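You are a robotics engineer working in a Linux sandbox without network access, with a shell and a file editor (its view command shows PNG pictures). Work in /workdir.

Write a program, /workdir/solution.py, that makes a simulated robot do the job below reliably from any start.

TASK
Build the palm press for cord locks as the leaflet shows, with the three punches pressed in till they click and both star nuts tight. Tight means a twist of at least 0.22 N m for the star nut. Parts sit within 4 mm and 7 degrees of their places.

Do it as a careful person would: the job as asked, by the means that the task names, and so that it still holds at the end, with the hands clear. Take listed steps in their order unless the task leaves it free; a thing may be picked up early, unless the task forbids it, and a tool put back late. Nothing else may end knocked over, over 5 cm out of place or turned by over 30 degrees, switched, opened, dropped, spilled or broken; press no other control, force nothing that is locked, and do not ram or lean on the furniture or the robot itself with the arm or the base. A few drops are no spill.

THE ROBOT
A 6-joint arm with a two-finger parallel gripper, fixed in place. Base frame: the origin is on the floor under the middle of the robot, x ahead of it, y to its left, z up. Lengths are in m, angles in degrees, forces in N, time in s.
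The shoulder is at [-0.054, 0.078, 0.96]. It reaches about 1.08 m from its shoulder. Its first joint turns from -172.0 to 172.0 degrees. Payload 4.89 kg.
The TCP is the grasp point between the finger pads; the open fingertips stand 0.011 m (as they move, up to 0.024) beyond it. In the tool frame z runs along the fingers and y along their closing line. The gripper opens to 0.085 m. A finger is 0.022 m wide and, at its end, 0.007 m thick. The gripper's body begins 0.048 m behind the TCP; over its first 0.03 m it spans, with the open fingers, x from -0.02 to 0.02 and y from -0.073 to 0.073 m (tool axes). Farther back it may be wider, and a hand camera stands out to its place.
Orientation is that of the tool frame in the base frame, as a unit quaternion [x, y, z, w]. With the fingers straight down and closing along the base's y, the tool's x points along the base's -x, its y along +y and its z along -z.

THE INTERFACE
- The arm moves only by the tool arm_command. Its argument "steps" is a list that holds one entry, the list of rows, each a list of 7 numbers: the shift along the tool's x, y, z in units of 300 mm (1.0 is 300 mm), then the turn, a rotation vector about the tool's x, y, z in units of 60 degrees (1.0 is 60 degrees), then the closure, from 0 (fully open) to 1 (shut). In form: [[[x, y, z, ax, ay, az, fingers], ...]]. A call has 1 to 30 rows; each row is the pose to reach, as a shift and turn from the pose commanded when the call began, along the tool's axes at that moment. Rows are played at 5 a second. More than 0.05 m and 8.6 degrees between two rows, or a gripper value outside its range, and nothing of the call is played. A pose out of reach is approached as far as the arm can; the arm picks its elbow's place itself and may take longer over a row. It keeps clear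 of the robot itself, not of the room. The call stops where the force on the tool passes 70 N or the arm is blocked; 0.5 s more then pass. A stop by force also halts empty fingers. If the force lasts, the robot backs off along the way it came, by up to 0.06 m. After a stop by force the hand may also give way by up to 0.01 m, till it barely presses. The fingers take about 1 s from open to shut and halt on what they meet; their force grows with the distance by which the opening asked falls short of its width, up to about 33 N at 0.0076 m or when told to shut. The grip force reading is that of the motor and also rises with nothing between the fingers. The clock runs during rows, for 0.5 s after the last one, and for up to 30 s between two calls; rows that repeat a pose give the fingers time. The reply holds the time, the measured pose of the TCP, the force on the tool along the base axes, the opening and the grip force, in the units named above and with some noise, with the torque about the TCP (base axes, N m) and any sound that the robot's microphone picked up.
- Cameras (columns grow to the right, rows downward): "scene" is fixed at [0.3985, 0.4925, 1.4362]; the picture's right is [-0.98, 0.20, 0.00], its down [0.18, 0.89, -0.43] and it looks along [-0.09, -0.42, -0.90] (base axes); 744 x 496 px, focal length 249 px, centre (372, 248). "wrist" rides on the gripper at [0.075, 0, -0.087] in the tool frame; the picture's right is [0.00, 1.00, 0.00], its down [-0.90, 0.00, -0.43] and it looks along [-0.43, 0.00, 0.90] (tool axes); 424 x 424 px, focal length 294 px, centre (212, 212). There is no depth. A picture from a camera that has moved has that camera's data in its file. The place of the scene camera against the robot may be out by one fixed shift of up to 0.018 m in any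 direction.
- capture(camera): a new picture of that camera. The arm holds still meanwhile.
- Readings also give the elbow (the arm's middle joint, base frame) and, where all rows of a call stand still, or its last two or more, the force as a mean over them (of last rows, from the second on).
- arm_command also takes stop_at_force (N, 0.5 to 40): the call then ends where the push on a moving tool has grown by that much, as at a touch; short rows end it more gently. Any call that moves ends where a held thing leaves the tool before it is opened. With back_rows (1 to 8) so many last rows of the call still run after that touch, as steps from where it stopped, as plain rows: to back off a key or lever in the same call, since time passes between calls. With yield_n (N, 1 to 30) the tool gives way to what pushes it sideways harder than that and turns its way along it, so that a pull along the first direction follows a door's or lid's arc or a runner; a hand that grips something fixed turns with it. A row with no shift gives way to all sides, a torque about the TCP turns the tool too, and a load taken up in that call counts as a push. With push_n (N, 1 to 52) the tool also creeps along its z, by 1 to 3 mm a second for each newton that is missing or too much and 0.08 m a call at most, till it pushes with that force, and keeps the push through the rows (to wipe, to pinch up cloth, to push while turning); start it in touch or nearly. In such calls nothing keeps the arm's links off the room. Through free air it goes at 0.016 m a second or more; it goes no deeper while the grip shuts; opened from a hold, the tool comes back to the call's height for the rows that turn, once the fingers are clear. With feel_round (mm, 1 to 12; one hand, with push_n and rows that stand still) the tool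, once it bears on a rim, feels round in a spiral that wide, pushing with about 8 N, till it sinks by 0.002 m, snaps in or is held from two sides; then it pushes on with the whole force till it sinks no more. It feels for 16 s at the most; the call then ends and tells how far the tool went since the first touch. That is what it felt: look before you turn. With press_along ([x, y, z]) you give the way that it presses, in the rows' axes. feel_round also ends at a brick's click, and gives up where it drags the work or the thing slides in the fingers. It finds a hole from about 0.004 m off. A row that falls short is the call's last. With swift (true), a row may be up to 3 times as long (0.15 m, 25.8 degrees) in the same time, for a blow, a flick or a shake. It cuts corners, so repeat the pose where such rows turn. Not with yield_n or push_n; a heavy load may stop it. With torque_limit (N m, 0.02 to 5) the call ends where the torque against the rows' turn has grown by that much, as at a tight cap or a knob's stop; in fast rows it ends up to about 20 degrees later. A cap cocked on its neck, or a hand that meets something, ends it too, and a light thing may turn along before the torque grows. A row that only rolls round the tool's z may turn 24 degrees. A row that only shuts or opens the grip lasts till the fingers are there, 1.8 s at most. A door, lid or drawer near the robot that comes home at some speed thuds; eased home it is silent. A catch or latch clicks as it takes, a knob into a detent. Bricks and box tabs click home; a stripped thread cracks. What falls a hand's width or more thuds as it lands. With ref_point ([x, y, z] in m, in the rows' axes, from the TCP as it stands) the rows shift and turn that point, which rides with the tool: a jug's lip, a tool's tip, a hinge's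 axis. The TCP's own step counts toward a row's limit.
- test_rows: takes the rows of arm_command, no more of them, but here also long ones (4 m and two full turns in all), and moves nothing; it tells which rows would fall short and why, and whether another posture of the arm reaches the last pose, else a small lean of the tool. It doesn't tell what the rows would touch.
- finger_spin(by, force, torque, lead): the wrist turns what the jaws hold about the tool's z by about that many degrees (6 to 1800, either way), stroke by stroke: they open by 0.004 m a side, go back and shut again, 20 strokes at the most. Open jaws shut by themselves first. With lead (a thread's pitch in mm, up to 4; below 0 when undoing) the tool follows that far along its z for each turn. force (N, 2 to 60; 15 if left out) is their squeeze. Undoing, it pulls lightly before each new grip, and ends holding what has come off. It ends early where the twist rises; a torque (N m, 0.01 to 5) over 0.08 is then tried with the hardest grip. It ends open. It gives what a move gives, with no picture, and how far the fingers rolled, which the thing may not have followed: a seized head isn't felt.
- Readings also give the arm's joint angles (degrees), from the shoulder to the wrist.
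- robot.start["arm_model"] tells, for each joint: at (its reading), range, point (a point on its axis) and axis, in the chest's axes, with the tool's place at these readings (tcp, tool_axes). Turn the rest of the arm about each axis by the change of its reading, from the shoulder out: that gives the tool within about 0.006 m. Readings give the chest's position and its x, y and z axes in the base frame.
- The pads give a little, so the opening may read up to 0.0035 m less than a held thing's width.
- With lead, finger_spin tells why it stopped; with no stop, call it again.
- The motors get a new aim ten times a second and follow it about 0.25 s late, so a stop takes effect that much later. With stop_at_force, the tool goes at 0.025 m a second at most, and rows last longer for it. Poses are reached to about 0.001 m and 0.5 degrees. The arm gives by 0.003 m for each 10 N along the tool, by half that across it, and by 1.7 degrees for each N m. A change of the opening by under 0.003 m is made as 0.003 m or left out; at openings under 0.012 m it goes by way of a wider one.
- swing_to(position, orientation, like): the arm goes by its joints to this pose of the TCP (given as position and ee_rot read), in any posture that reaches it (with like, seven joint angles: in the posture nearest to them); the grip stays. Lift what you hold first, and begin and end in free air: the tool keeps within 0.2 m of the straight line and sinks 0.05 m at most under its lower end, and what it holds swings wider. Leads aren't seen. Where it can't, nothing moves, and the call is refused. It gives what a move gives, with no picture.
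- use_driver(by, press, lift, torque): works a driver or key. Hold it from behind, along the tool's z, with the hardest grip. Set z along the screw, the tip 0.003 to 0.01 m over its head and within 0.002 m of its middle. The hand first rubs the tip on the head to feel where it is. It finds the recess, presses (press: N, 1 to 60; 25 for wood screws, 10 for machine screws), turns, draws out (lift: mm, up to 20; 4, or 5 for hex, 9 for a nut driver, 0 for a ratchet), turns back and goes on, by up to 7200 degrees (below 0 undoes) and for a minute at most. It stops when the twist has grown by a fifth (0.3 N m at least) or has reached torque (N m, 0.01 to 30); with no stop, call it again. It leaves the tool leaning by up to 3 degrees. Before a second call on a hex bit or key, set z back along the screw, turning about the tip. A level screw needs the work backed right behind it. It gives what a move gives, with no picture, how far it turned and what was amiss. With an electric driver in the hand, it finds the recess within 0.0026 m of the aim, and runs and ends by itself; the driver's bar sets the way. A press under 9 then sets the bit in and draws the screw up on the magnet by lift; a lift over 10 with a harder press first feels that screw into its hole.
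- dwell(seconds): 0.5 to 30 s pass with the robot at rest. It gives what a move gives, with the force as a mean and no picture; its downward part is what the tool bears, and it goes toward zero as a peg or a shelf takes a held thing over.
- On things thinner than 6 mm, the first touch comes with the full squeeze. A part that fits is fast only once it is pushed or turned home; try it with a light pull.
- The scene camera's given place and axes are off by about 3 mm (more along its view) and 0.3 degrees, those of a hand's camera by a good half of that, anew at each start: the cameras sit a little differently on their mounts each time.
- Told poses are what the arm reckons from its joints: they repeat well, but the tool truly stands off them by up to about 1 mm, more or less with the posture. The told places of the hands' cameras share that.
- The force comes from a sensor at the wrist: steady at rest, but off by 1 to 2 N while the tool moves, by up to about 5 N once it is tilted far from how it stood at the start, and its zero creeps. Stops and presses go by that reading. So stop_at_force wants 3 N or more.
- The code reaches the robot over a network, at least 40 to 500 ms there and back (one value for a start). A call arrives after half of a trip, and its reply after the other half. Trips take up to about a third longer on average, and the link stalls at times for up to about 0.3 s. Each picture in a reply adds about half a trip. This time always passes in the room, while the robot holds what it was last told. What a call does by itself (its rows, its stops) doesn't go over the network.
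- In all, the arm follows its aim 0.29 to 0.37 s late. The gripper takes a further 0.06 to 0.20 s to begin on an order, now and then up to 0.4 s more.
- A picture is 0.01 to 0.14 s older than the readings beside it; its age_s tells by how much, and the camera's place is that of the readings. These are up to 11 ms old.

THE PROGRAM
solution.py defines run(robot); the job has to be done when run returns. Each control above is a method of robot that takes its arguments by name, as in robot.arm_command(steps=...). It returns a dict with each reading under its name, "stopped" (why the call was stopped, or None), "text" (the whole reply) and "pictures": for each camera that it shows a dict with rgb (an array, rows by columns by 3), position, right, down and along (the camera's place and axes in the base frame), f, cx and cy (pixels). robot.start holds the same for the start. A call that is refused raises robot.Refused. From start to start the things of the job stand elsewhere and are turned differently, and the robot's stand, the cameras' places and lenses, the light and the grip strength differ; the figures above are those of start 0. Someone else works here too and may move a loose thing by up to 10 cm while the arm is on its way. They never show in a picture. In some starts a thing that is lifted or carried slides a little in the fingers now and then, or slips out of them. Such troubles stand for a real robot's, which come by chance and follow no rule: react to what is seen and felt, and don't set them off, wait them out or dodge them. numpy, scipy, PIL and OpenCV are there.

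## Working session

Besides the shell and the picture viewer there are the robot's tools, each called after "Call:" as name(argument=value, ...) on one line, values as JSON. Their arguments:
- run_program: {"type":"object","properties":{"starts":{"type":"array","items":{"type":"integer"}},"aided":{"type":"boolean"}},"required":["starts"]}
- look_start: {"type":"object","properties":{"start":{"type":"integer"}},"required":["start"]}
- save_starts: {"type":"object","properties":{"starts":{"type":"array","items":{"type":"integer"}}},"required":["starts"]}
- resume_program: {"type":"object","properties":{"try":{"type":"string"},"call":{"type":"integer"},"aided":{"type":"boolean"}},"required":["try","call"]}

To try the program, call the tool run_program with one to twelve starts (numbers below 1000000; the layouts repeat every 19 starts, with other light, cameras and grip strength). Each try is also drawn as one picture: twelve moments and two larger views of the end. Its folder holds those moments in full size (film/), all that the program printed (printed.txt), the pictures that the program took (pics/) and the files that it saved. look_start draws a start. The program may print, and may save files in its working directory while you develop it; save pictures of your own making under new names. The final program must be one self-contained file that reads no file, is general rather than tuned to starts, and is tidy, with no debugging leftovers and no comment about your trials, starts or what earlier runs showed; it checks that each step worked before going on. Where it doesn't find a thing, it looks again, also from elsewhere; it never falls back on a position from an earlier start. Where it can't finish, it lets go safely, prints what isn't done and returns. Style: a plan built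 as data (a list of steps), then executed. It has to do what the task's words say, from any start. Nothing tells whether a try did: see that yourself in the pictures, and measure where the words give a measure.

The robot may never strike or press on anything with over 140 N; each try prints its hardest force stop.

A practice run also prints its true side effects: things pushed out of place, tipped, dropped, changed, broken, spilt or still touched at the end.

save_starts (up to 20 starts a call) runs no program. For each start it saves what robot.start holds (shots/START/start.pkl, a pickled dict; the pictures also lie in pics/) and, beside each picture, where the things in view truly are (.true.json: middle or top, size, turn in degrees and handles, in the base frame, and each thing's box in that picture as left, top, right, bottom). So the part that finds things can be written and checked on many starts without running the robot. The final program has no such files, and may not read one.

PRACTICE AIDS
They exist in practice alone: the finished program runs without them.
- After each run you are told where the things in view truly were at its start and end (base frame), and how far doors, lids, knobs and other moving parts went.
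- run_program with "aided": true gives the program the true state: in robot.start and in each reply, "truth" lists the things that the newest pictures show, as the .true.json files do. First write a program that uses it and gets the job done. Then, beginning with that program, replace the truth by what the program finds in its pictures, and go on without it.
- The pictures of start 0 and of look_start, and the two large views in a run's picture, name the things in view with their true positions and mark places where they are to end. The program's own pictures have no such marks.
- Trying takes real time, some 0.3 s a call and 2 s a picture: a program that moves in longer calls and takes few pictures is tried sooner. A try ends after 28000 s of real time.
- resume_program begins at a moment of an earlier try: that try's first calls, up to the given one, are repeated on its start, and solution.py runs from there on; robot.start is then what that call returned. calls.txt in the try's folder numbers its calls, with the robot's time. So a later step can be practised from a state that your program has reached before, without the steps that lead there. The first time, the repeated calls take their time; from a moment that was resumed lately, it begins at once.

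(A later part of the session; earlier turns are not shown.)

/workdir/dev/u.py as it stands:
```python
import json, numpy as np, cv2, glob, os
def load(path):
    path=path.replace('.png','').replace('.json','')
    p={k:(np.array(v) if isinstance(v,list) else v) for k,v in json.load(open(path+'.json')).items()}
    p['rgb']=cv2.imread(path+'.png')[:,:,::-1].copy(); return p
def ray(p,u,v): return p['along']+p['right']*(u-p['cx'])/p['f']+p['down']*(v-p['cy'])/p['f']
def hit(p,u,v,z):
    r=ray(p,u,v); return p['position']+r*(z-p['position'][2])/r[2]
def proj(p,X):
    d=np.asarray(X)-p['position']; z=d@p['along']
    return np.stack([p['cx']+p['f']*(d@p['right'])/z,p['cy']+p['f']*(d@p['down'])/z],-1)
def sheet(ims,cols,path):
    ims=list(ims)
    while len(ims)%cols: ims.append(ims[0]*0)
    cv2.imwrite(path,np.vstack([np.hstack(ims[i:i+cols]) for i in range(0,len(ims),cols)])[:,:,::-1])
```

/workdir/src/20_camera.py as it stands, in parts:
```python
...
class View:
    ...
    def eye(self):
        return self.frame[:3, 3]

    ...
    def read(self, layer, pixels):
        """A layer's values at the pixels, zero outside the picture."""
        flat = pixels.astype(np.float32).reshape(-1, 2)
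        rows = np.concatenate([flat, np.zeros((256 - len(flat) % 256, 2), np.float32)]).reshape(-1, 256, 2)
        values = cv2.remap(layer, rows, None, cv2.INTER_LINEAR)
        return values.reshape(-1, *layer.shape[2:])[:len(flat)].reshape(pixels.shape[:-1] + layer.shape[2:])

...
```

Call:
run_program(starts=[135,136,137,138,139,140,141,142,143,144,145,146], aided=false)

```text
start 135: the program ran to its end; ended at 1866 s after 558 calls; force stops 0; side effects: none; picture: runs/025_start135/film.png
truly, at the start (base frame, m): red ram bar middle [0.5, 0.357, 0.755], turned 89.0 degrees; blue bridge middle [0.767, 0.328, 0.755], turned 65.0 degrees; nest cup middle [0.588, 0.44, 0.76], turned 5.0 degrees; nest cup middle [0.607, 0.644, 0.76], turned 125.0 degrees; nest cup middle [0.712, 0.538, 0.76], turned -136.0 degrees; stop collar middle [0.563, 0.549, 0.754], turned 61.0 degrees; die spring middle [0.715, 0.625, 0.767], turned -1.0 degrees; guide bush middle [0.552, 0.075, 0.759], turned 121.0 degrees; stop collar middle [0.763, 0.629, 0.754], turned -123.0 degrees; die spring middle [0.608, 0.598, 0.767], turned -91.0 degrees; guide bush middle [0.446, 0.043, 0.75], turned 106.0 degrees; push rod middle [0.629, 0.13, 0.792], turned 147.0 degrees; punch middle [0.741, 0.149, 0.758], turned 26.0 degrees; punch middle [0.803, 0.191, 0.749], turned 147.0 degrees; punch middle [0.747, 0.1, 0.758], turned -130.0 degrees; star nut middle [0.525, 0.182, 0.757], turned 75.0 degrees
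truly, at the end (base frame, m): red ram bar middle [0.63, 0.301, 0.82], turned 90.0 degrees; blue bridge middle [0.63, 0.3, 0.873], turned 90.0 degrees; nest cup middle [0.63, 0.3, 0.77], turned 125.0 degrees; nest cup middle [0.63, 0.339, 0.77], turned -42.0 degrees; nest cup middle [0.629, 0.26, 0.77], turned 48.0 degrees; stop collar middle [0.629, 0.221, 0.772], turned -13.0 degrees; die spring middle [0.632, 0.379, 0.796], turned 54.0 degrees; guide bush middle [0.629, 0.222, 0.825], turned 17.0 degrees; stop collar middle [0.63, 0.378, 0.772], turned -50.0 degrees; die spring middle [0.629, 0.223, 0.796], turned 147.0 degrees; guide bush middle [0.63, 0.378, 0.825], turned -88.0 degrees; push rod middle [0.63, 0.299, 0.879], turned -116.0 degrees; punch middle [0.63, 0.341, 0.82], turned -86.0 degrees; punch middle [0.63, 0.301, 0.82], turned -79.0 degrees; punch middle [0.629, 0.261, 0.82], turned 27.0 degrees; star nut middle [0.629, 0.222, 0.887], turned 140.0 degrees
The press is built.

start 136: the program ran to its end; ended at 1598 s after 489 calls; force stops 0; side effects: none; picture: runs/025_start136/film.png
truly, at the start (base frame, m): red ram bar middle [0.63, 0.2, 0.755], turned -90.0 degrees; blue bridge middle [0.83, 0.2, 0.755], turned -90.0 degrees; nest cup middle [0.605, 0.391, 0.76], turned -157.0 degrees; nest cup middle [0.762, 0.474, 0.76], turned -73.0 degrees; nest cup middle [0.826, 0.438, 0.76], turned -156.0 degrees; stop collar middle [0.685, 0.519, 0.754], turned 83.0 degrees; die spring middle [0.616, 0.33, 0.767], turned 58.0 degrees; guide bush middle [0.75, -0.013, 0.759], turned 40.0 degrees; stop collar middle [0.845, 0.521, 0.754], turned 153.0 degrees; die spring middle [0.602, 0.521, 0.767], turned 34.0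 degrees; guide bush middle [0.767, -0.141, 0.759], turned -164.0 degrees; push rod middle [0.661, -0.13, 0.792], turned 177.0 degrees; punch middle [0.879, 0.246, 0.749], turned 42.0 degrees; punch middle [0.916, -0.001, 0.749], turned 93.0 degrees; punch middle [0.91, -0.02, 0.749], turned -161.0 degrees; star nut middle [0.584, 0.026, 0.752], turned -44.0 degrees
truly, at the end (base frame, m): red ram bar middle [0.729, 0.201, 0.82], turned -90.0 degrees; blue bridge middle [0.729, 0.201, 0.873], turned -90.0 degrees; nest cup middle [0.729, 0.24, 0.77], turned 83.0 degrees; nest cup middle [0.729, 0.2, 0.77], turned 48.0 degrees; nest cup middle [0.729, 0.161, 0.77], turned 41.0 degrees; stop collar middle [0.73, 0.278, 0.772], turned 155.0 degrees; die spring middle [0.729, 0.278, 0.796], turned -45.0 degrees; guide bush middle [0.73, 0.123, 0.825], turned 136.0 degrees; stop collar middle [0.73, 0.122, 0.772], turned 125.0 degrees; die spring middle [0.73, 0.122, 0.796], turned -63.0 degrees; guide bush middle [0.73, 0.278, 0.825], turned -87.0 degrees; push rod middle [0.729, 0.2, 0.879], turned 13.0 degrees; punch middle [0.729, 0.201, 0.82], turned -54.0 degrees; punch middle [0.729, 0.241, 0.82], turned -83.0 degrees; punch middle [0.729, 0.161, 0.82], turned 154.0 degrees; star nut middle [0.73, 0.122, 0.887], turned 15.0 degrees
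The press is built.

start 137: the program ran to its end; ended at 1487 s after 431 calls; force stops 0; side effects: none; picture: runs/025_start137/film.png
truly, at the start (base frame, m): red ram bar middle [0.53, 0.25, 0.755], turned -90.0 degrees; blue bridge middle [0.77, 0.277, 0.753], turned 87.0 degrees; nest cup middle [0.576, 0.395, 0.76], turned -104.0 degrees; nest cup middle [0.677, 0.611, 0.756], turned 116.0 degrees; nest cup middle [0.837, 0.201, 0.751], turned -108.0 degrees; stop collar middle [0.56, 0.606, 0.752], turned 74.0 degrees; die spring middle [0.635, 0.476, 0.767], turned 136.0 degrees; guide bush middle [0.54, -0.083, 0.759], turned 10.0 degrees; stop collar middle [0.621, 0.532, 0.754], turned -56.0 degrees; die spring middle [0.475, 0.433, 0.752], turned 87.0 degrees; guide bush middle [0.567, 0.028, 0.759], turned 2.0 degrees; push rod middle [0.614, -0.09, 0.792], turned 100.0 degrees; punch middle [0.74, 0.146, 0.758], turned -157.0 degrees; punch middle [0.704, 0.259, 0.758], turned 19.0 degrees; punch middle [0.795, 0.072, 0.749], turned -57.0 degrees; star nut middle [0.578, 0.085, 0.757], turned -74.0 degrees
truly, at the end (base frame, m): red ram bar middle [0.63, 0.251, 0.82], turned -90.0 degrees; blue bridge middle [0.63, 0.25, 0.873], turned 90.0 degrees; nest cup middle [0.631, 0.251, 0.77], turned 15.0 degrees; nest cup middle [0.63, 0.291, 0.77], turned -32.0 degrees; nest cup middle [0.63, 0.21, 0.77], turned 132.0 degrees; stop collar middle [0.63, 0.328, 0.772], turned -100.0 degrees; die spring middle [0.632, 0.328, 0.796], turned 39.0 degrees; guide bush middle [0.63, 0.328, 0.825], turned 106.0 degrees; stop collar middle [0.63, 0.172, 0.772], turned 9.0 degrees; guide bush middle [0.63, 0.173, 0.825], turned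 -147.0 degrees; push rod middle [0.631, 0.251, 0.879], turned -160.0 degrees; punch middle [0.63, 0.211, 0.82], turned -79.0 degrees; punch middle [0.63, 0.291, 0.82], turned -124.0 degrees; punch middle [0.63, 0.251, 0.82], turned 5.0 degrees; star nut middle [0.63, 0.328, 0.887], turned -45.0 degrees; star nut middle [0.63, 0.172, 0.887], turned 144.0 degrees
The press is built.

start 138: the program ran to its end; ended at 1477 s after 426 calls; force stops 0; side effects: none; picture: runs/025_start138/film.png
truly, at the start (base frame, m): red ram bar middle [0.58, 0.25, 0.755], turned -90.0 degrees; blue bridge middle [0.846, 0.344, 0.753], turned 139.0 degrees; nest cup middle [0.772, 0.58, 0.76], turned 36.0 degrees; nest cup middle [0.627, 0.612, 0.755], turned -67.0 degrees; nest cup middle [0.805, 0.516, 0.76], turned 45.0 degrees; stop collar middle [0.667, 0.418, 0.754], turned 180.0 degrees; die spring middle [0.584, 0.387, 0.767], turned -75.0 degrees; guide bush middle [0.584, 0.081, 0.759], turned -148.0 degrees; stop collar middle [0.706, 0.577, 0.754], turned -132.0 degrees; die spring middle [0.73, 0.423, 0.767], turned 63.0 degrees; guide bush middle [0.686, 0.094, 0.759], turned 175.0 degrees; push rod middle [0.75, -0.07, 0.792], turned -90.0 degrees; punch middle [0.882, 0.158, 0.749], turned 18.0 degrees; punch middle [0.764, 0.169, 0.758], turned 7.0 degrees; punch middle [0.853, 0.036, 0.749], turned 120.0 degrees; star nut middle [0.644, -0.111, 0.752], turned -113.0 degrees
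truly, at the end (base frame, m): red ram bar middle [0.681, 0.249, 0.82], turned -90.0 degrees; blue bridge middle [0.681, 0.25, 0.873], turned 90.0 degrees; nest cup middle [0.68, 0.21, 0.77], turned -38.0 degrees; nest cup middle [0.68, 0.25, 0.77], turned -49.0 degrees; nest cup middle [0.681, 0.29, 0.77], turned 149.0 degrees; stop collar middle [0.681, 0.327, 0.772], turned -142.0 degrees; die spring middle [0.679, 0.329, 0.796], turned 161.0 degrees; guide bush middle [0.681, 0.328, 0.825], turned -66.0 degrees; stop collar middle [0.681, 0.172, 0.772], turned -175.0 degrees; die spring middle [0.681, 0.173, 0.796], turned 174.0 degrees; guide bush middle [0.681, 0.172, 0.825], turned -142.0 degrees; push rod middle [0.682, 0.249, 0.879], turned -13.0 degrees; punch middle [0.681, 0.289, 0.82], turned -73.0 degrees; punch middle [0.681, 0.249, 0.82], turned 139.0 degrees; punch middle [0.681, 0.209, 0.82], turned 175.0 degrees; star nut middle [0.68, 0.172, 0.887], turned 18.0 degrees
The press is built.

start 139: the program ran to its end; ended at 1528 s after 446 calls; force stops 0; side effects: none; picture: runs/025_start139/film.png
truly, at the start (base frame, m): red ram bar middle [0.539, 0.336, 0.754], turned 106.0 degrees; blue bridge middle [0.863, 0.198, 0.746], turned 93.0 degrees; nest cup middle [0.595, 0.596, 0.76], turned 98.0 degrees; nest cup middle [0.651, 0.482, 0.76], turned -4.0 degrees; nest cup middle [0.84, 0.505, 0.751], turned -159.0 degrees; stop collar middle [0.547, 0.562, 0.754], turned 58.0 degrees; die spring middle [0.715, 0.62, 0.767], turned 123.0 degrees; guide bush middle [0.583, -0.012, 0.759], turned 26.0 degrees; stop collar middle [0.729, 0.537, 0.754], turned 87.0 degrees; die spring middle [0.649, 0.554, 0.767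], turned -55.0 degrees; guide bush middle [0.546, 0.042, 0.759], turned -106.0 degrees; push rod middle [0.604, 0.046, 0.792], turned 69.0 degrees; punch middle [0.839, 0.399, 0.749], turned -68.0 degrees; punch middle [0.835, 0.014, 0.749], turned -177.0 degrees; punch middle [0.804, -0.012, 0.758], turned -4.0 degrees; star nut middle [0.691, 0.059, 0.757], turned 52.0 degrees
truly, at the end (base frame, m): red ram bar middle [0.679, 0.3, 0.82], turned 90.0 degrees; blue bridge middle [0.68, 0.3, 0.873], turned -90.0 degrees; nest cup middle [0.679, 0.301, 0.77], turned -142.0 degrees; nest cup middle [0.679, 0.339, 0.77], turned -122.0 degrees; nest cup middle [0.679, 0.26, 0.77], turned 53.0 degrees; stop collar middle [0.679, 0.378, 0.772], turned 160.0 degrees; die spring middle [0.679, 0.378, 0.796], turned 97.0 degrees; guide bush middle [0.68, 0.378, 0.825], turned 48.0 degrees; stop collar middle [0.679, 0.222, 0.772], turned 171.0 degrees; die spring middle [0.678, 0.222, 0.796], turned 84.0 degrees; guide bush middle [0.68, 0.222, 0.825], turned -15.0 degrees; push rod middle [0.68, 0.3, 0.879], turned -76.0 degrees; punch middle [0.679, 0.3, 0.82], turned -92.0 degrees; punch middle [0.679, 0.26, 0.82], turned 57.0 degrees; punch middle [0.679, 0.34, 0.82], turned -56.0 degrees; star nut middle [0.68, 0.378, 0.887], turned 138.0 degrees
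The press is built.

start 140: the program ran to its end; ended at 1562 s after 464 calls; force stops 0; side effects: none; picture: runs/025_start140/film.png
truly, at the start (base frame, m): red ram bar middle [0.601, 0.193, 0.755], turned 69.0 degrees; blue bridge middle [0.921, 0.227, 0.751], turned 139.0 degrees; nest cup middle [0.695, 0.418, 0.76], turned 93.0 degrees; nest cup middle [0.712, 0.5, 0.76], turned 144.0 degrees; nest cup middle [0.82, 0.438, 0.76], turned 161.0 degrees; stop collar middle [0.623, 0.357, 0.754], turned -46.0 degrees; die spring middle [0.639, 0.547, 0.767], turned 92.0 degrees; guide bush middle [0.678, -0.188, 0.75], turned -48.0 degrees; stop collar middle [0.616, 0.45, 0.754], turned -147.0 degrees; die spring middle [0.761, 0.378, 0.767], turned -170.0 degrees; guide bush middle [0.718, 0.042, 0.759], turned 89.0 degrees; push rod middle [0.686, -0.087, 0.792], turned -155.0 degrees; punch middle [0.841, -0.02, 0.758], turned -55.0 degrees; punch middle [0.905, 0.083, 0.749], turned 96.0 degrees; punch middle [0.903, 0.13, 0.749], turned 107.0 degrees; star nut middle [0.584, 0.042, 0.752], turned -164.0 degrees
truly, at the end (base frame, m): red ram bar middle [0.731, 0.2, 0.82], turned 90.0 degrees; blue bridge middle [0.731, 0.2, 0.873], turned 90.0 degrees; nest cup middle [0.73, 0.199, 0.77], turned -148.0 degrees; nest cup middle [0.731, 0.159, 0.77], turned -97.0 degrees; nest cup middle [0.731, 0.239, 0.77], turned 13.0 degrees; stop collar middle [0.731, 0.278, 0.772], turned 13.0 degrees; die spring middle [0.732, 0.277, 0.796], turned -114.0 degrees; guide bush middle [0.731, 0.278, 0.825], turned -61.0 degrees; stop collar middle [0.73, 0.122, 0.772], turned -174.0 degrees; die spring middle [0.73, 0.122, 0.796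], turned 58.0 degrees; guide bush middle [0.73, 0.122, 0.825], turned 148.0 degrees; push rod middle [0.731, 0.2, 0.879], turned -76.0 degrees; punch middle [0.731, 0.24, 0.82], turned -147.0 degrees; punch middle [0.73, 0.16, 0.82], turned 15.0 degrees; punch middle [0.731, 0.2, 0.82], turned -168.0 degrees; star nut middle [0.73, 0.122, 0.887], turned -112.0 degrees
The press is built.

start 141: the program ran to its end; ended at 1549 s after 471 calls; force stops 0; side effects: none; picture: runs/025_start141/film.png
truly, at the start (base frame, m): red ram bar middle [0.569, 0.272, 0.755], turned -69.0 degrees; blue bridge middle [0.8, 0.118, 0.755], turned -83.0 degrees; nest cup middle [0.657, 0.579, 0.76], turned 87.0 degrees; nest cup middle [0.67, 0.495, 0.76], turned 57.0 degrees; nest cup middle [0.917, 0.484, 0.751], turned -114.0 degrees; stop collar middle [0.54, 0.623, 0.752], turned -78.0 degrees; die spring middle [0.608, 0.437, 0.767], turned -156.0 degrees; guide bush middle [0.587, 0.128, 0.759], turned -103.0 degrees; stop collar middle [0.74, 0.636, 0.754], turned -16.0 degrees; die spring middle [0.637, 0.627, 0.767], turned -12.0 degrees; guide bush middle [0.658, 0.123, 0.759], turned -124.0 degrees; push rod middle [0.75, -0.02, 0.792], turned -90.0 degrees; punch middle [0.777, 0.253, 0.758], turned 41.0 degrees; punch middle [0.877, 0.31, 0.749], turned 18.0 degrees; punch middle [0.748, 0.173, 0.758], turned 118.0 degrees; star nut middle [0.585, 0.011, 0.757], turned -174.0 degrees
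truly, at the end (base frame, m): red ram bar middle [0.681, 0.301, 0.82], turned -90.0 degrees; blue bridge middle [0.681, 0.301, 0.873], turned 91.0 degrees; nest cup middle [0.681, 0.299, 0.77], turned -153.0 degrees; nest cup middle [0.68, 0.34, 0.77], turned -61.0 degrees; nest cup middle [0.68, 0.26, 0.77], turned 154.0 degrees; stop collar middle [0.681, 0.221, 0.772], turned 12.0 degrees; die spring middle [0.682, 0.221, 0.796], turned 135.0 degrees; guide bush middle [0.681, 0.222, 0.825], turned 135.0 degrees; stop collar middle [0.679, 0.378, 0.772], turned -48.0 degrees; die spring middle [0.682, 0.377, 0.796], turned -168.0 degrees; guide bush middle [0.68, 0.378, 0.825], turned -28.0 degrees; push rod middle [0.681, 0.301, 0.879], turned 168.0 degrees; punch middle [0.681, 0.261, 0.82], turned 65.0 degrees; punch middle [0.681, 0.301, 0.82], turned -105.0 degrees; punch middle [0.681, 0.341, 0.82], turned -168.0 degrees; star nut middle [0.681, 0.222, 0.887], turned -109.0 degrees
The press is built.

start 142: the program ran to its end; ended at 1523 s after 446 calls; force stops 0; side effects: none; picture: runs/025_start142/film.png
truly, at the start (base frame, m): red ram bar middle [0.485, 0.338, 0.752], turned 88.0 degrees; blue bridge middle [0.748, 0.271, 0.755], turned 76.0 degrees; nest cup middle [0.469, 0.494, 0.754], turned 90.0 degrees; nest cup middle [0.594, 0.462, 0.76], turned 102.0 degrees; nest cup middle [0.81, 0.419, 0.751], turned -165.0 degrees; stop collar middle [0.601, 0.536, 0.754], turned -95.0 degrees; die spring middle [0.595, 0.382, 0.767], turned 38.0 degrees; guide bush middle [0.649, 0.073, 0.759], turned -117.0 degrees; stop collar middle [0.491, 0.59, 0.753], turned 126.0 degrees; die spring middle [0.65, 0.421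, 0.767], turned -111.0 degrees; guide bush middle [0.61, -0.124, 0.753], turned -177.0 degrees; push rod middle [0.489, -0.048, 0.783], turned 11.0 degrees; punch middle [0.769, 0.134, 0.754], turned 9.0 degrees; punch middle [0.722, 0.135, 0.758], turned -174.0 degrees; punch middle [0.758, 0.003, 0.757], turned -24.0 degrees; star nut middle [0.5, 0.034, 0.757], turned 107.0 degrees
truly, at the end (base frame, m): red ram bar middle [0.63, 0.25, 0.82], turned 90.0 degrees; blue bridge middle [0.631, 0.251, 0.873], turned 90.0 degrees; nest cup middle [0.63, 0.291, 0.77], turned 138.0 degrees; nest cup middle [0.63, 0.21, 0.77], turned -136.0 degrees; nest cup middle [0.631, 0.251, 0.77], turned -45.0 degrees; stop collar middle [0.63, 0.172, 0.772], turned -129.0 degrees; die spring middle [0.63, 0.329, 0.796], turned 137.0 degrees; guide bush middle [0.63, 0.172, 0.825], turned -25.0 degrees; stop collar middle [0.63, 0.328, 0.772], turned 28.0 degrees; die spring middle [0.631, 0.173, 0.796], turned -102.0 degrees; guide bush middle [0.63, 0.328, 0.825], turned -59.0 degrees; push rod middle [0.631, 0.251, 0.879], turned -84.0 degrees; punch middle [0.63, 0.21, 0.82], turned 79.0 degrees; punch middle [0.631, 0.29, 0.82], turned -88.0 degrees; punch middle [0.63, 0.25, 0.82], turned 78.0 degrees; star nut middle [0.63, 0.172, 0.887], turned 77.0 degrees
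The press is built.

start 143: the program ran to its end; ended at 1715 s after 495 calls; force stops 0; side effects: none; picture: runs/025_start143/film.png
truly, at the start (base frame, m): red ram bar middle [0.525, 0.17, 0.755], turned 103.0 degrees; blue bridge middle [0.73, 0.25, 0.755], turned -90.0 degrees; nest cup middle [0.496, 0.414, 0.76], turned -111.0 degrees; nest cup middle [0.754, 0.629, 0.754], turned 176.0 degrees; nest cup middle [0.83, 0.404, 0.751], turned -134.0 degrees; stop collar middle [0.511, 0.464, 0.754], turned 25.0 degrees; die spring middle [0.528, 0.596, 0.767], turned 41.0 degrees; guide bush middle [0.482, -0.006, 0.752], turned -13.0 degrees; stop collar middle [0.666, 0.397, 0.754], turned 8.0 degrees; die spring middle [0.678, 0.509, 0.767], turned 89.0 degrees; guide bush middle [0.613, -0.037, 0.759], turned -106.0 degrees; push rod middle [0.7, -0.07, 0.792], turned -90.0 degrees; punch middle [0.839, 0.056, 0.749], turned 33.0 degrees; punch middle [0.737, 0.014, 0.758], turned 107.0 degrees; punch middle [0.82, 0.242, 0.749], turned -93.0 degrees; star nut middle [0.64, -0.098, 0.757], turned -72.0 degrees
truly, at the end (base frame, m): red ram bar middle [0.631, 0.251, 0.82], turned 90.0 degrees; blue bridge middle [0.63, 0.251, 0.873], turned -90.0 degrees; nest cup middle [0.631, 0.251, 0.77], turned 11.0 degrees; nest cup middle [0.63, 0.291, 0.77], turned 131.0 degrees; nest cup middle [0.63, 0.211, 0.77], turned -15.0 degrees; stop collar middle [0.63, 0.328, 0.772], turned 113.0 degrees; die spring middle [0.63, 0.327, 0.796], turned -178.0 degrees; guide bush middle [0.631, 0.329, 0.825], turned -66.0 degrees; stop collar middle [0.63, 0.173, 0.772], turned -131.0 degrees; die spring middle [0.629, 0.173,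 0.796], turned 69.0 degrees; guide bush middle [0.631, 0.173, 0.825], turned -15.0 degrees; push rod middle [0.631, 0.252, 0.879], turned 10.0 degrees; punch middle [0.631, 0.251, 0.82], turned 94.0 degrees; punch middle [0.631, 0.291, 0.82], turned -145.0 degrees; punch middle [0.631, 0.211, 0.82], turned -177.0 degrees; star nut middle [0.63, 0.328, 0.887], turned -43.0 degrees
The press is built.

start 144: the program ran to its end; ended at 1476 s after 397 calls; force stops 0; side effects: none; picture: runs/025_start144/film.png
truly, at the start (base frame, m): red ram bar middle [0.435, 0.353, 0.753], turned 103.0 degrees; blue bridge middle [0.709, 0.553, 0.755], turned 57.0 degrees; nest cup middle [0.454, 0.123, 0.76], turned -21.0 degrees; nest cup middle [0.511, 0.439, 0.76], turned 159.0 degrees; nest cup middle [0.795, 0.389, 0.751], turned 104.0 degrees; stop collar middle [0.47, 0.506, 0.754], turned 77.0 degrees; die spring middle [0.557, 0.646, 0.767], turned -16.0 degrees; guide bush middle [0.54, 0.006, 0.759], turned -54.0 degrees; stop collar middle [0.601, 0.493, 0.754], turned 145.0 degrees; die spring middle [0.558, 0.548, 0.767], turned -49.0 degrees; guide bush middle [0.53, 0.083, 0.759], turned 28.0 degrees; push rod middle [0.652, -0.124, 0.754], turned 119.0 degrees; punch middle [0.771, 0.212, 0.749], turned 90.0 degrees; punch middle [0.768, 0.121, 0.749], turned -155.0 degrees; punch middle [0.704, 0.073, 0.758], turned 54.0 degrees; star nut middle [0.518, 0.138, 0.757], turned 170.0 degrees
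truly, at the end (base frame, m): red ram bar middle [0.58, 0.301, 0.82], turned 90.0 degrees; blue bridge middle [0.58, 0.301, 0.873], turned 90.0 degrees; nest cup middle [0.58, 0.341, 0.77], turned -19.0 degrees; nest cup middle [0.58, 0.301, 0.77], turned -79.0 degrees; nest cup middle [0.58, 0.261, 0.77], turned -135.0 degrees; stop collar middle [0.58, 0.223, 0.772], turned 162.0 degrees; die spring middle [0.581, 0.378, 0.796], turned -137.0 degrees; guide bush middle [0.58, 0.379, 0.825], turned 38.0 degrees; stop collar middle [0.579, 0.378, 0.772], turned -132.0 degrees; die spring middle [0.58, 0.224, 0.796], turned 151.0 degrees; guide bush middle [0.58, 0.223, 0.825], turned -122.0 degrees; push rod middle [0.581, 0.301, 0.879], turned -116.0 degrees; punch middle [0.58, 0.341, 0.82], turned -102.0 degrees; punch middle [0.581, 0.261, 0.82], turned 176.0 degrees; punch middle [0.58, 0.301, 0.82], turned 154.0 degrees; star nut middle [0.58, 0.378, 0.887], turned 134.0 degrees
The press is built.

start 145: the program ran to its end; ended at 1571 s after 439 calls; force stops 0; side effects: none; picture: runs/025_start145/film.png
truly, at the start (base frame, m): red ram bar middle [0.58, 0.25, 0.755], turned -90.0 degrees; blue bridge middle [0.78, 0.25, 0.755], turned -90.0 degrees; nest cup middle [0.58, 0.574, 0.76], turned 178.0 degrees; nest cup middle [0.548, 0.381, 0.76], turned 5.0 degrees; nest cup middle [0.865, 0.401, 0.751], turned 53.0 degrees; stop collar middle [0.702, 0.535, 0.754], turned -153.0 degrees; die spring middle [0.702, 0.453, 0.767], turned -10.0 degrees; guide bush middle [0.498, 0.023, 0.75], turned 15.0 degrees; stop collar middle [0.662, 0.588, 0.754], turned 123.0 degrees; die spring middle [0.638, 0.488, 0.767],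 turned 80.0 degrees; guide bush middle [0.649, -0.019, 0.759], turned -40.0 degrees; push rod middle [0.645, -0.143, 0.754], turned -16.0 degrees; punch middle [0.858, 0.271, 0.749], turned 122.0 degrees; punch middle [0.82, 0.019, 0.754], turned -10.0 degrees; punch middle [0.849, 0.132, 0.749], turned 76.0 degrees; star nut middle [0.598, 0.118, 0.757], turned -11.0 degrees
truly, at the end (base frame, m): red ram bar middle [0.68, 0.249, 0.82], turned -90.0 degrees; blue bridge middle [0.68, 0.249, 0.873], turned -90.0 degrees; nest cup middle [0.679, 0.249, 0.77], turned -62.0 degrees; nest cup middle [0.68, 0.289, 0.77], turned 6.0 degrees; nest cup middle [0.679, 0.209, 0.77], turned -112.0 degrees; stop collar middle [0.68, 0.171, 0.772], turned -92.0 degrees; die spring middle [0.679, 0.17, 0.796], turned 147.0 degrees; guide bush middle [0.68, 0.171, 0.825], turned 45.0 degrees; stop collar middle [0.68, 0.327, 0.772], turned 66.0 degrees; die spring middle [0.681, 0.327, 0.796], turned -31.0 degrees; guide bush middle [0.68, 0.327, 0.825], turned -165.0 degrees; push rod middle [0.681, 0.25, 0.879], turned 140.0 degrees; punch middle [0.68, 0.289, 0.82], turned -83.0 degrees; punch middle [0.68, 0.249, 0.82], turned 103.0 degrees; punch middle [0.68, 0.209, 0.82], turned 57.0 degrees; star nut middle [0.68, 0.328, 0.887], turned 14.0 degrees
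The press is built.

start 146: the program ran to its end; ended at 1686 s after 510 calls; force stops 0; side effects: none; picture: runs/025_start146/film.png
truly, at the start (base frame, m): red ram bar middle [0.63, 0.3, 0.755], turned -90.0 degrees; blue bridge middle [0.83, 0.3, 0.755], turned -90.0 degrees; nest cup middle [0.695, 0.511, 0.76], turned -10.0 degrees; nest cup middle [0.583, 0.476, 0.756], turned -91.0 degrees; nest cup middle [0.842, 0.532, 0.76], turned -54.0 degrees; stop collar middle [0.62, 0.557, 0.754], turned -2.0 degrees; die spring middle [0.668, 0.672, 0.752], turned -179.0 degrees; guide bush middle [0.686, 0.128, 0.759], turned 11.0 degrees; stop collar middle [0.734, 0.653, 0.753], turned -147.0 degrees; die spring middle [0.736, 0.565, 0.767], turned 89.0 degrees; guide bush middle [0.605, 0.168, 0.759], turned 56.0 degrees; push rod middle [0.8, -0.02, 0.792], turned -90.0 degrees; punch middle [0.887, 0.327, 0.749], turned 177.0 degrees; punch middle [0.898, 0.133, 0.749], turned 144.0 degrees; punch middle [0.913, 0.09, 0.749], turned -156.0 degrees; star nut middle [0.721, -0.047, 0.757], turned 36.0 degrees
truly, at the end (base frame, m): red ram bar middle [0.731, 0.3, 0.82], turned -90.0 degrees; blue bridge middle [0.731, 0.299, 0.873], turned 90.0 degrees; nest cup middle [0.73, 0.34, 0.77], turned -132.0 degrees; nest cup middle [0.73, 0.3, 0.77], turned 31.0 degrees; nest cup middle [0.73, 0.259, 0.77], turned -146.0 degrees; stop collar middle [0.731, 0.221, 0.772], turned -3.0 degrees; die spring middle [0.73, 0.222, 0.796], turned -37.0 degrees; guide bush middle [0.731, 0.222, 0.825], turned 103.0 degrees; stop collar middle [0.73, 0.378, 0.772], turned 85.0 degrees; die spring middle [0.732, 0.377, 0.796], turned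 -163.0 degrees; guide bush middle [0.731, 0.378, 0.825], turned 146.0 degrees; push rod middle [0.731, 0.299, 0.879], turned 142.0 degrees; punch middle [0.731, 0.3, 0.82], turned 154.0 degrees; punch middle [0.731, 0.34, 0.82], turned -174.0 degrees; punch middle [0.731, 0.26, 0.82], turned 10.0 degrees; star nut middle [0.73, 0.222, 0.887], turned 128.0 degrees
The press is built.
```

```bash
cd /workdir && md5sum solution.py runs/025_start135/solution.py; ls runs/025_start135 runs/025_start135/film; ls runs/025_start135/pics | tail -4; head -c 900 runs/025_start135/calls.txt; echo; grep -n "finger_spin" runs/025_start135/calls.txt | cut -c1-260; cut -d' ' -f2- runs/025_start*/calls.txt | sed 's/[-0-9.]\+/N/g' | cut -c1-150 | sort | uniq -c | sort -rn | head -20
```

```text
6a3aabef02d9e02871a6785b6b6a937e  solution.py
6a3aabef02d9e02871a6785b6b6a937e  runs/025_start135/solution.py
runs/025_start135:
calls.txt
film
film.png
pics
printed.txt
solution.py

runs/025_start135/film:
00_0s.png
01_44s.png
02_127s.png
03_189s.png
04_267s.png
05_417s.png
06_590s.png
07_918s.png
08_1074s.png
09_1257s.png
10_1615s.png
11_1866s.png
615_wrist.json
615_wrist.png
617_wrist.json
617_wrist.png
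1 2.2 s arm_command
2 2.5 s capture
3 6.0 s arm_command
4 6.3 s capture
5 11.3 s arm_command
6 11.6 s capture
7 15.2 s arm_command
8 15.5 s capture
9 21.4 s arm_command
10 21.9 s capture
11 25.8 s arm_command
12 26.0 s capture
13 29.6 s arm_command
14 29.9 s capture
15 32.5 s arm_command
16 32.8 s capture
17 35.5 s arm_command
18 35.8 s capture
19 38.0 s arm_command
20 38.3 s capture
21 44.5 s arm_command
22 44.8 s capture
23 49.5 s arm_command
24 49.8 s capture
25 85.2 s arm_command
26 85.5 s capture
27 91.0 s arm_command
28 92.8 s arm_command
29 93.1 s capture
30 98.4 s arm_command
31 98.7 s capture
32 102.1 s arm_command
33 104.2 s arm_command
34 107.1 s arm_command
35 110.5 s arm_command
36 111.8 s arm_command
37 113.1 s arm_command
38 115.4 s arm_command
39 117.3 s arm_command
40 117.6 s capture
41 121.1 s arm_command
42 121.3 s capture
43 127.2 s arm_command
44 127.5 s capture
45 1
505:505 1465.8 s finger_spin
506:506 1531.1 s finger_spin
507:507 1557.9 s finger_spin
508:508 1571.7 s finger_spin
529:529 1688.1 s finger_spin
530:530 1753.4 s finger_spin
531:531 1780.0 s finger_spin
532:532 1793.5 s finger_spin
   3885 N s arm_command
   1591 N s capture
     96 N s finger_spin
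```

```bash
cd /workdir/dev && export OMP_NUM_THREADS=1 OPENBLAS_NUM_THREADS=1 && cat > tend.py <<'EOF'
import glob,os,sys,json,re,numpy as np,cv2
from u import sheet
from PIL import Image
ims=[]
for d in sorted(glob.glob(f'/workdir/runs/{sys.argv[1]}_start*')):
    f=sorted(glob.glob(d+'/pics/*_wrist.png'),key=lambda x:int(os.path.basename(x).split('_')[0]))
    im=np.array(Image.open(f[-2]).convert('RGB'))[:330]
    ims.append(cv2.putText(np.ascontiguousarray(im),d[-3:],(5,20),0,.7,(255,255,0),2))
    calls=[l.split() for l in open(d+'/calls.txt')]; kinds=''.join({'arm_command':'a','capture':'C','finger_spin':'S'}.get(c[3],'?') for c in calls)
    t=np.array([0]+[float(c[1]) for c in calls]); dt=np.diff(t)
    caps=[i for i,k in enumerate(kinds) if k=='C']; J=[json.load(open(x[:-3]+'json')) for x in f[-len(caps):]]
    P=np.array([j['position'] for j in J])*1000; A=np.array([j['along'] for j in J])
    # a slip: after shutting and lifting, a carry, two still rows, one row up, opening, then three views from high up
    ev=[]
    for n in range(13,len(caps)-2):
        between=caps[n]-caps[n-1]-1
        if between>=4 and P[n-1,2]<1000 and all(P[n+k,2]>990 for k in range(3)) and all(caps[n+k]-caps[n+k-1]<=3 for k in (1,2)):
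            D=A[n:n+3]; 
            M=sum(np.eye(3)-np.outer(a,a) for a in D); q=np.linalg.lstsq(M,sum((np.eye(3)-np.outer(a,a))@p for a,p in zip(D,P[n:n+3])),rcond=None)[0]
            lean=np.degrees(np.arccos(-D[:,2]))
            if lean.max()<38 and (np.linalg.norm(P[n:n+3]-q,axis=1)>220).all(): ev.append((caps[n]+1,between))
    known=re.findall(r'\[(\d+)\]  (DROPPED|pick False)',open(d+'/log.txt').read()) if os.path.exists(d+'/log.txt') else ''
    print(os.path.basename(d),'spins',[len(s) for s in re.findall('S+',kinds)],'searches after a grip',ev,known)
sheet(ims,4,'/workdir/view/a.png')
EOF
python3 tend.py 024; python3 tend.py 025
```

```text
024_start123 spins [4, 4] searches after a grip [] []
024_start124 spins [4, 4] searches after a grip [] []
024_start125 spins [4, 4] searches after a grip [] []
024_start126 spins [4, 4] searches after a grip [] [('304', 'DROPPED'), ('445', 'DROPPED'), ('538', 'DROPPED')]
024_start127 spins [4, 4] searches after a grip [(177, 8)] [('43', 'DROPPED'), ('68', 'DROPPED'), ('117', 'DROPPED'), ('181', 'DROPPED'), ('260', 'pick False')]
024_start128 spins [4, 4] searches after a grip [] []
024_start129 spins [4, 4] searches after a grip [] []
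024_start130 spins [4, 4] searches after a grip [(77, 8)] [('81', 'DROPPED')]
024_start131 spins [4, 4] searches after a grip [] []
024_start132 spins [4, 4] searches after a grip [] []
024_start133 spins [4, 4] searches after a grip [] []
024_start134 spins [4, 4] searches after a grip [] []
025_start135 spins [4, 4] searches after a grip [(40, 8)] 
025_start136 spins [4, 4] searches after a grip [] 
025_start137 spins [4, 4] searches after a grip [] 
025_start138 spins [4, 4] searches after a grip [] 
025_start139 spins [4, 4] searches after a grip [] 
025_start140 spins [4, 4] searches after a grip [(37, 5)] 
025_start141 spins [4, 4] searches after a grip [] 
025_start142 spins [4, 4] searches after a grip [] 
025_start143 spins [4, 4] searches after a grip [] 
025_start144 spins [4, 4] searches after a grip [] 
025_start145 spins [4, 4] searches after a grip [] 
025_start146 spins [4, 4] searches after a grip [] 
```

View /workdir/view/a.png

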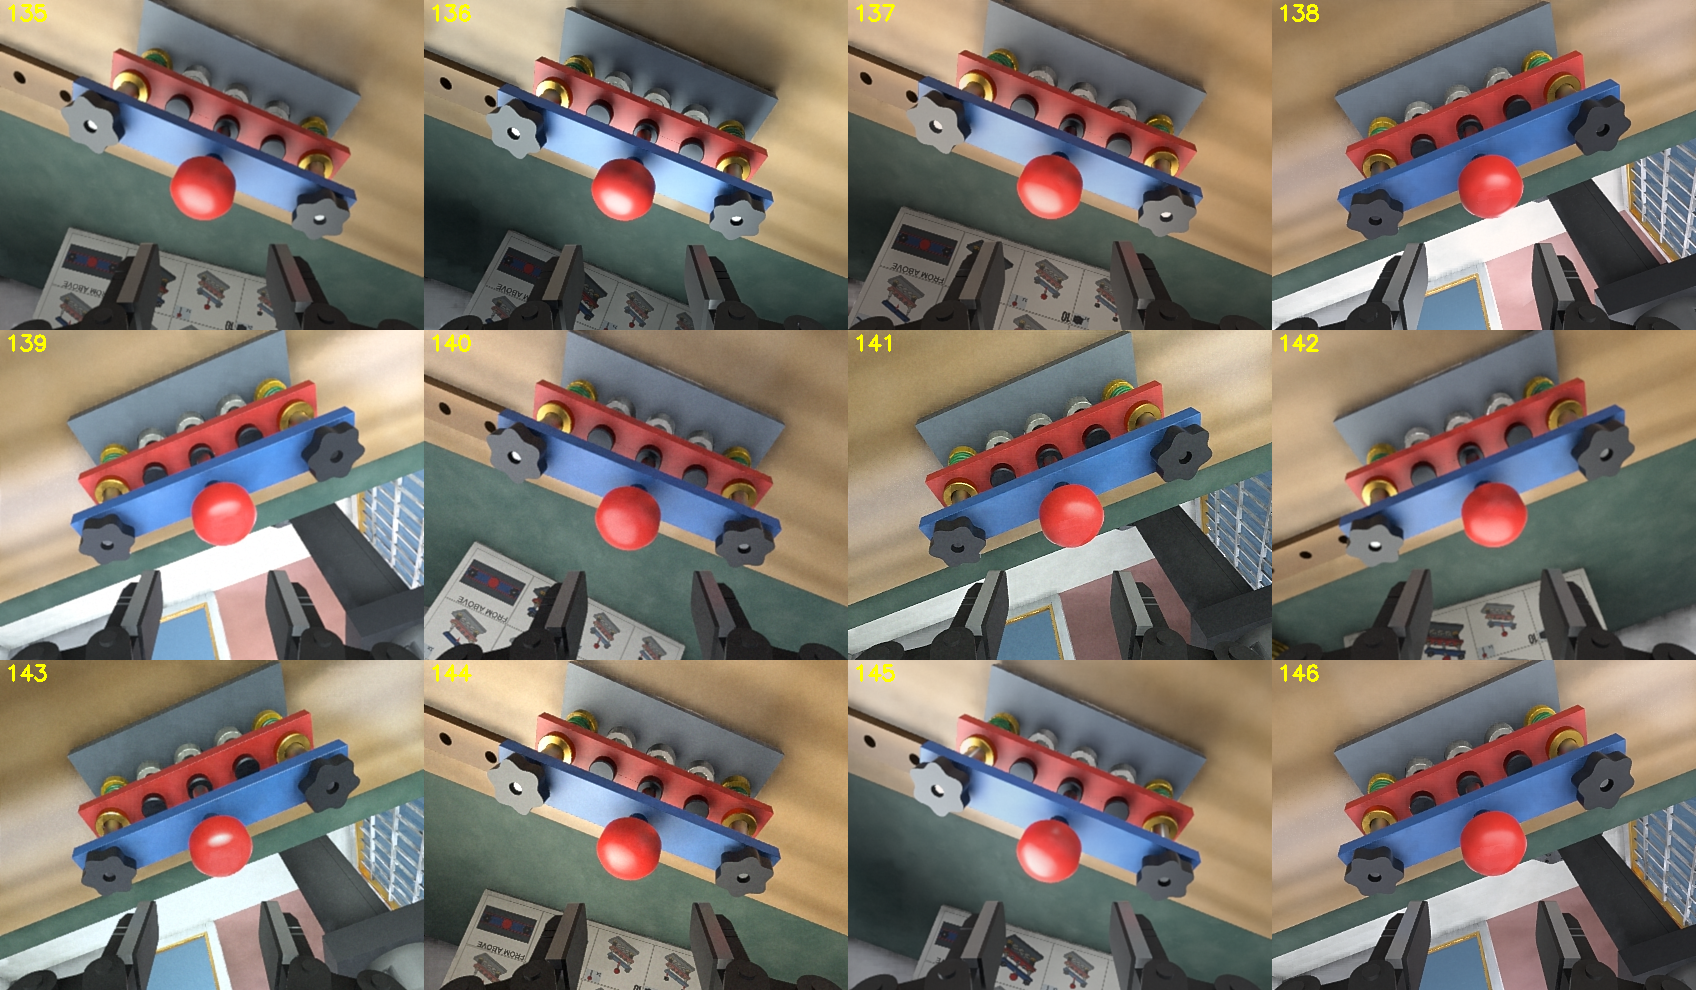

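```bash
cd /workdir/dev && export OMP_NUM_THREADS=1 OPENBLAS_NUM_THREADS=1 && cat > tslip.py <<'EOF'
import glob,os,sys,json,re,numpy as np
for d in sorted(sum((glob.glob(f'/workdir/runs/{p}_start*') for p in sys.argv[1:]),[])):
    f=sorted(glob.glob(d+'/pics/*_wrist.json'),key=lambda x:int(os.path.basename(x).split('_')[0]))
    calls=[l.split() for l in open(d+'/calls.txt')]; caps=[i for i,c in enumerate(calls) if c[3]=='capture']
    dt=np.diff([0]+[float(c[1]) for c in calls]); J=[json.load(open(x)) for x in f[-len(caps):]]
    aim=[]
    for j in J:
        ray=np.array(j['along'])-.17*np.array(j['down']); ray/=np.linalg.norm(ray); p=1000*np.array(j['position'])
        q=[p+ray*r for r in (300,375,465)]; aim.append(next((x for x in q if abs(x[2]-760.5)<4),None))
    ev=[]; n=12
    while n<len(caps)-2:
        if all(aim[n+k] is not None and np.linalg.norm(aim[n+k]-aim[n])<7 for k in range(3)):
            b=caps[n]-caps[n-1]-1; ev.append(f"{caps[n]+1}:{b}"+('*'+str(dt[caps[n-1]+1:caps[n]].round(1).tolist()) if b>3 and '025' in d else '')); n+=3
        else: n+=1
    known=re.findall(r'\[(\d+)\]  (DROPPED|pick False)',open(d+'/log.txt').read()) if os.path.exists(d+'/log.txt') else ''
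    print(os.path.basename(d),*ev,known or '')
EOF
python3 tslip.py 023 024 025
```

```text
023_start111 
023_start112 201:1 322:8 499:9 [('326', 'DROPPED'), ('503', 'DROPPED')]
023_start113 162:9 232:9 294:6 432:8 526:6 [('166', 'DROPPED'), ('236', 'DROPPED'), ('292', 'pick False'), ('436', 'DROPPED'), ('524', 'pick False')]
023_start114 
023_start115 74:1 154:3 [('152', 'pick False')]
023_start116 154:1 [('152', 'pick False')]
023_start117 41:9 284:1 440:8 [('45', 'DROPPED'), ('444', 'DROPPED')]
023_start118 
023_start119 118:1 133:1 168:1 182:1 225:1 241:1 268:1 282:1 298:1 312:1 328:1 344:1 359:1 375:1 457:1 489:1 520:1 542:1 548:1 555:1 578:1 590:1 625:1 648:1 654:1 661:1 685:1 692:1 699:2 722:1 728:1 734:1 756:1 762:1 769:1 792:1 799:1 805:1 828:1 834:1 841:1 863:1 869:1 880:1 902:1 908:1 915:1 926:1 [('116', 'pick False'), ('166', 'pick False'), ('223', 'pick False'), ('266', 'pick False'), ('296', 'pick False'), ('326', 'pick False'), ('342', 'pick False'), ('373', 'pick False')]
023_start120 34:1 
023_start121 130:1 [('128', 'pick False')]
023_start122 481:6 [('479', 'pick False')]
024_start123 
024_start124 
024_start125 
024_start126 113:1 299:8 441:8 533:9 [('304', 'DROPPED'), ('445', 'DROPPED'), ('538', 'DROPPED')]
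024_start127 39:8 64:8 113:8 177:8 262:6 [('43', 'DROPPED'), ('68', 'DROPPED'), ('117', 'DROPPED'), ('181', 'DROPPED'), ('260', 'pick False')]
024_start128 227:1 250:1 
024_start129 
024_start130 77:8 [('81', 'DROPPED')]
024_start131 
024_start132 
024_start133 
024_start134 54:1 
025_start135 40:8*[3.4, 2.1, 2.9, 3.4, 1.3, 1.3, 2.3, 1.9] 203:6*[3.5, 2.1, 3.0, 2.3, 1.8, 5.8] 354:8*[3.5, 2.3, 2.9, 7.0, 1.3, 1.3, 2.2, 2.1] 
025_start136 
025_start137 49:1 
025_start138 
025_start139 53:1 
025_start140 37:5*[3.4, 2.2, 2.2, 1.5, 2.1] 
025_start141 118:3 183:1 
025_start142 415:8*[3.4, 2.0, 2.7, 2.6, 1.2, 1.1, 2.2, 1.8] 
025_start143 
025_start144 
025_start145 140:1 
025_start146 140:8*[3.2, 2.0, 2.7, 2.3, 1.2, 1.1, 2.2, 1.6] 388:6*[3.3, 1.9, 1.6, 2.2, 1.5, 2.2] 432:8*[3.2, 2.0, 2.8, 1.9, 1.2, 1.1, 2.2, 1.7] 
```

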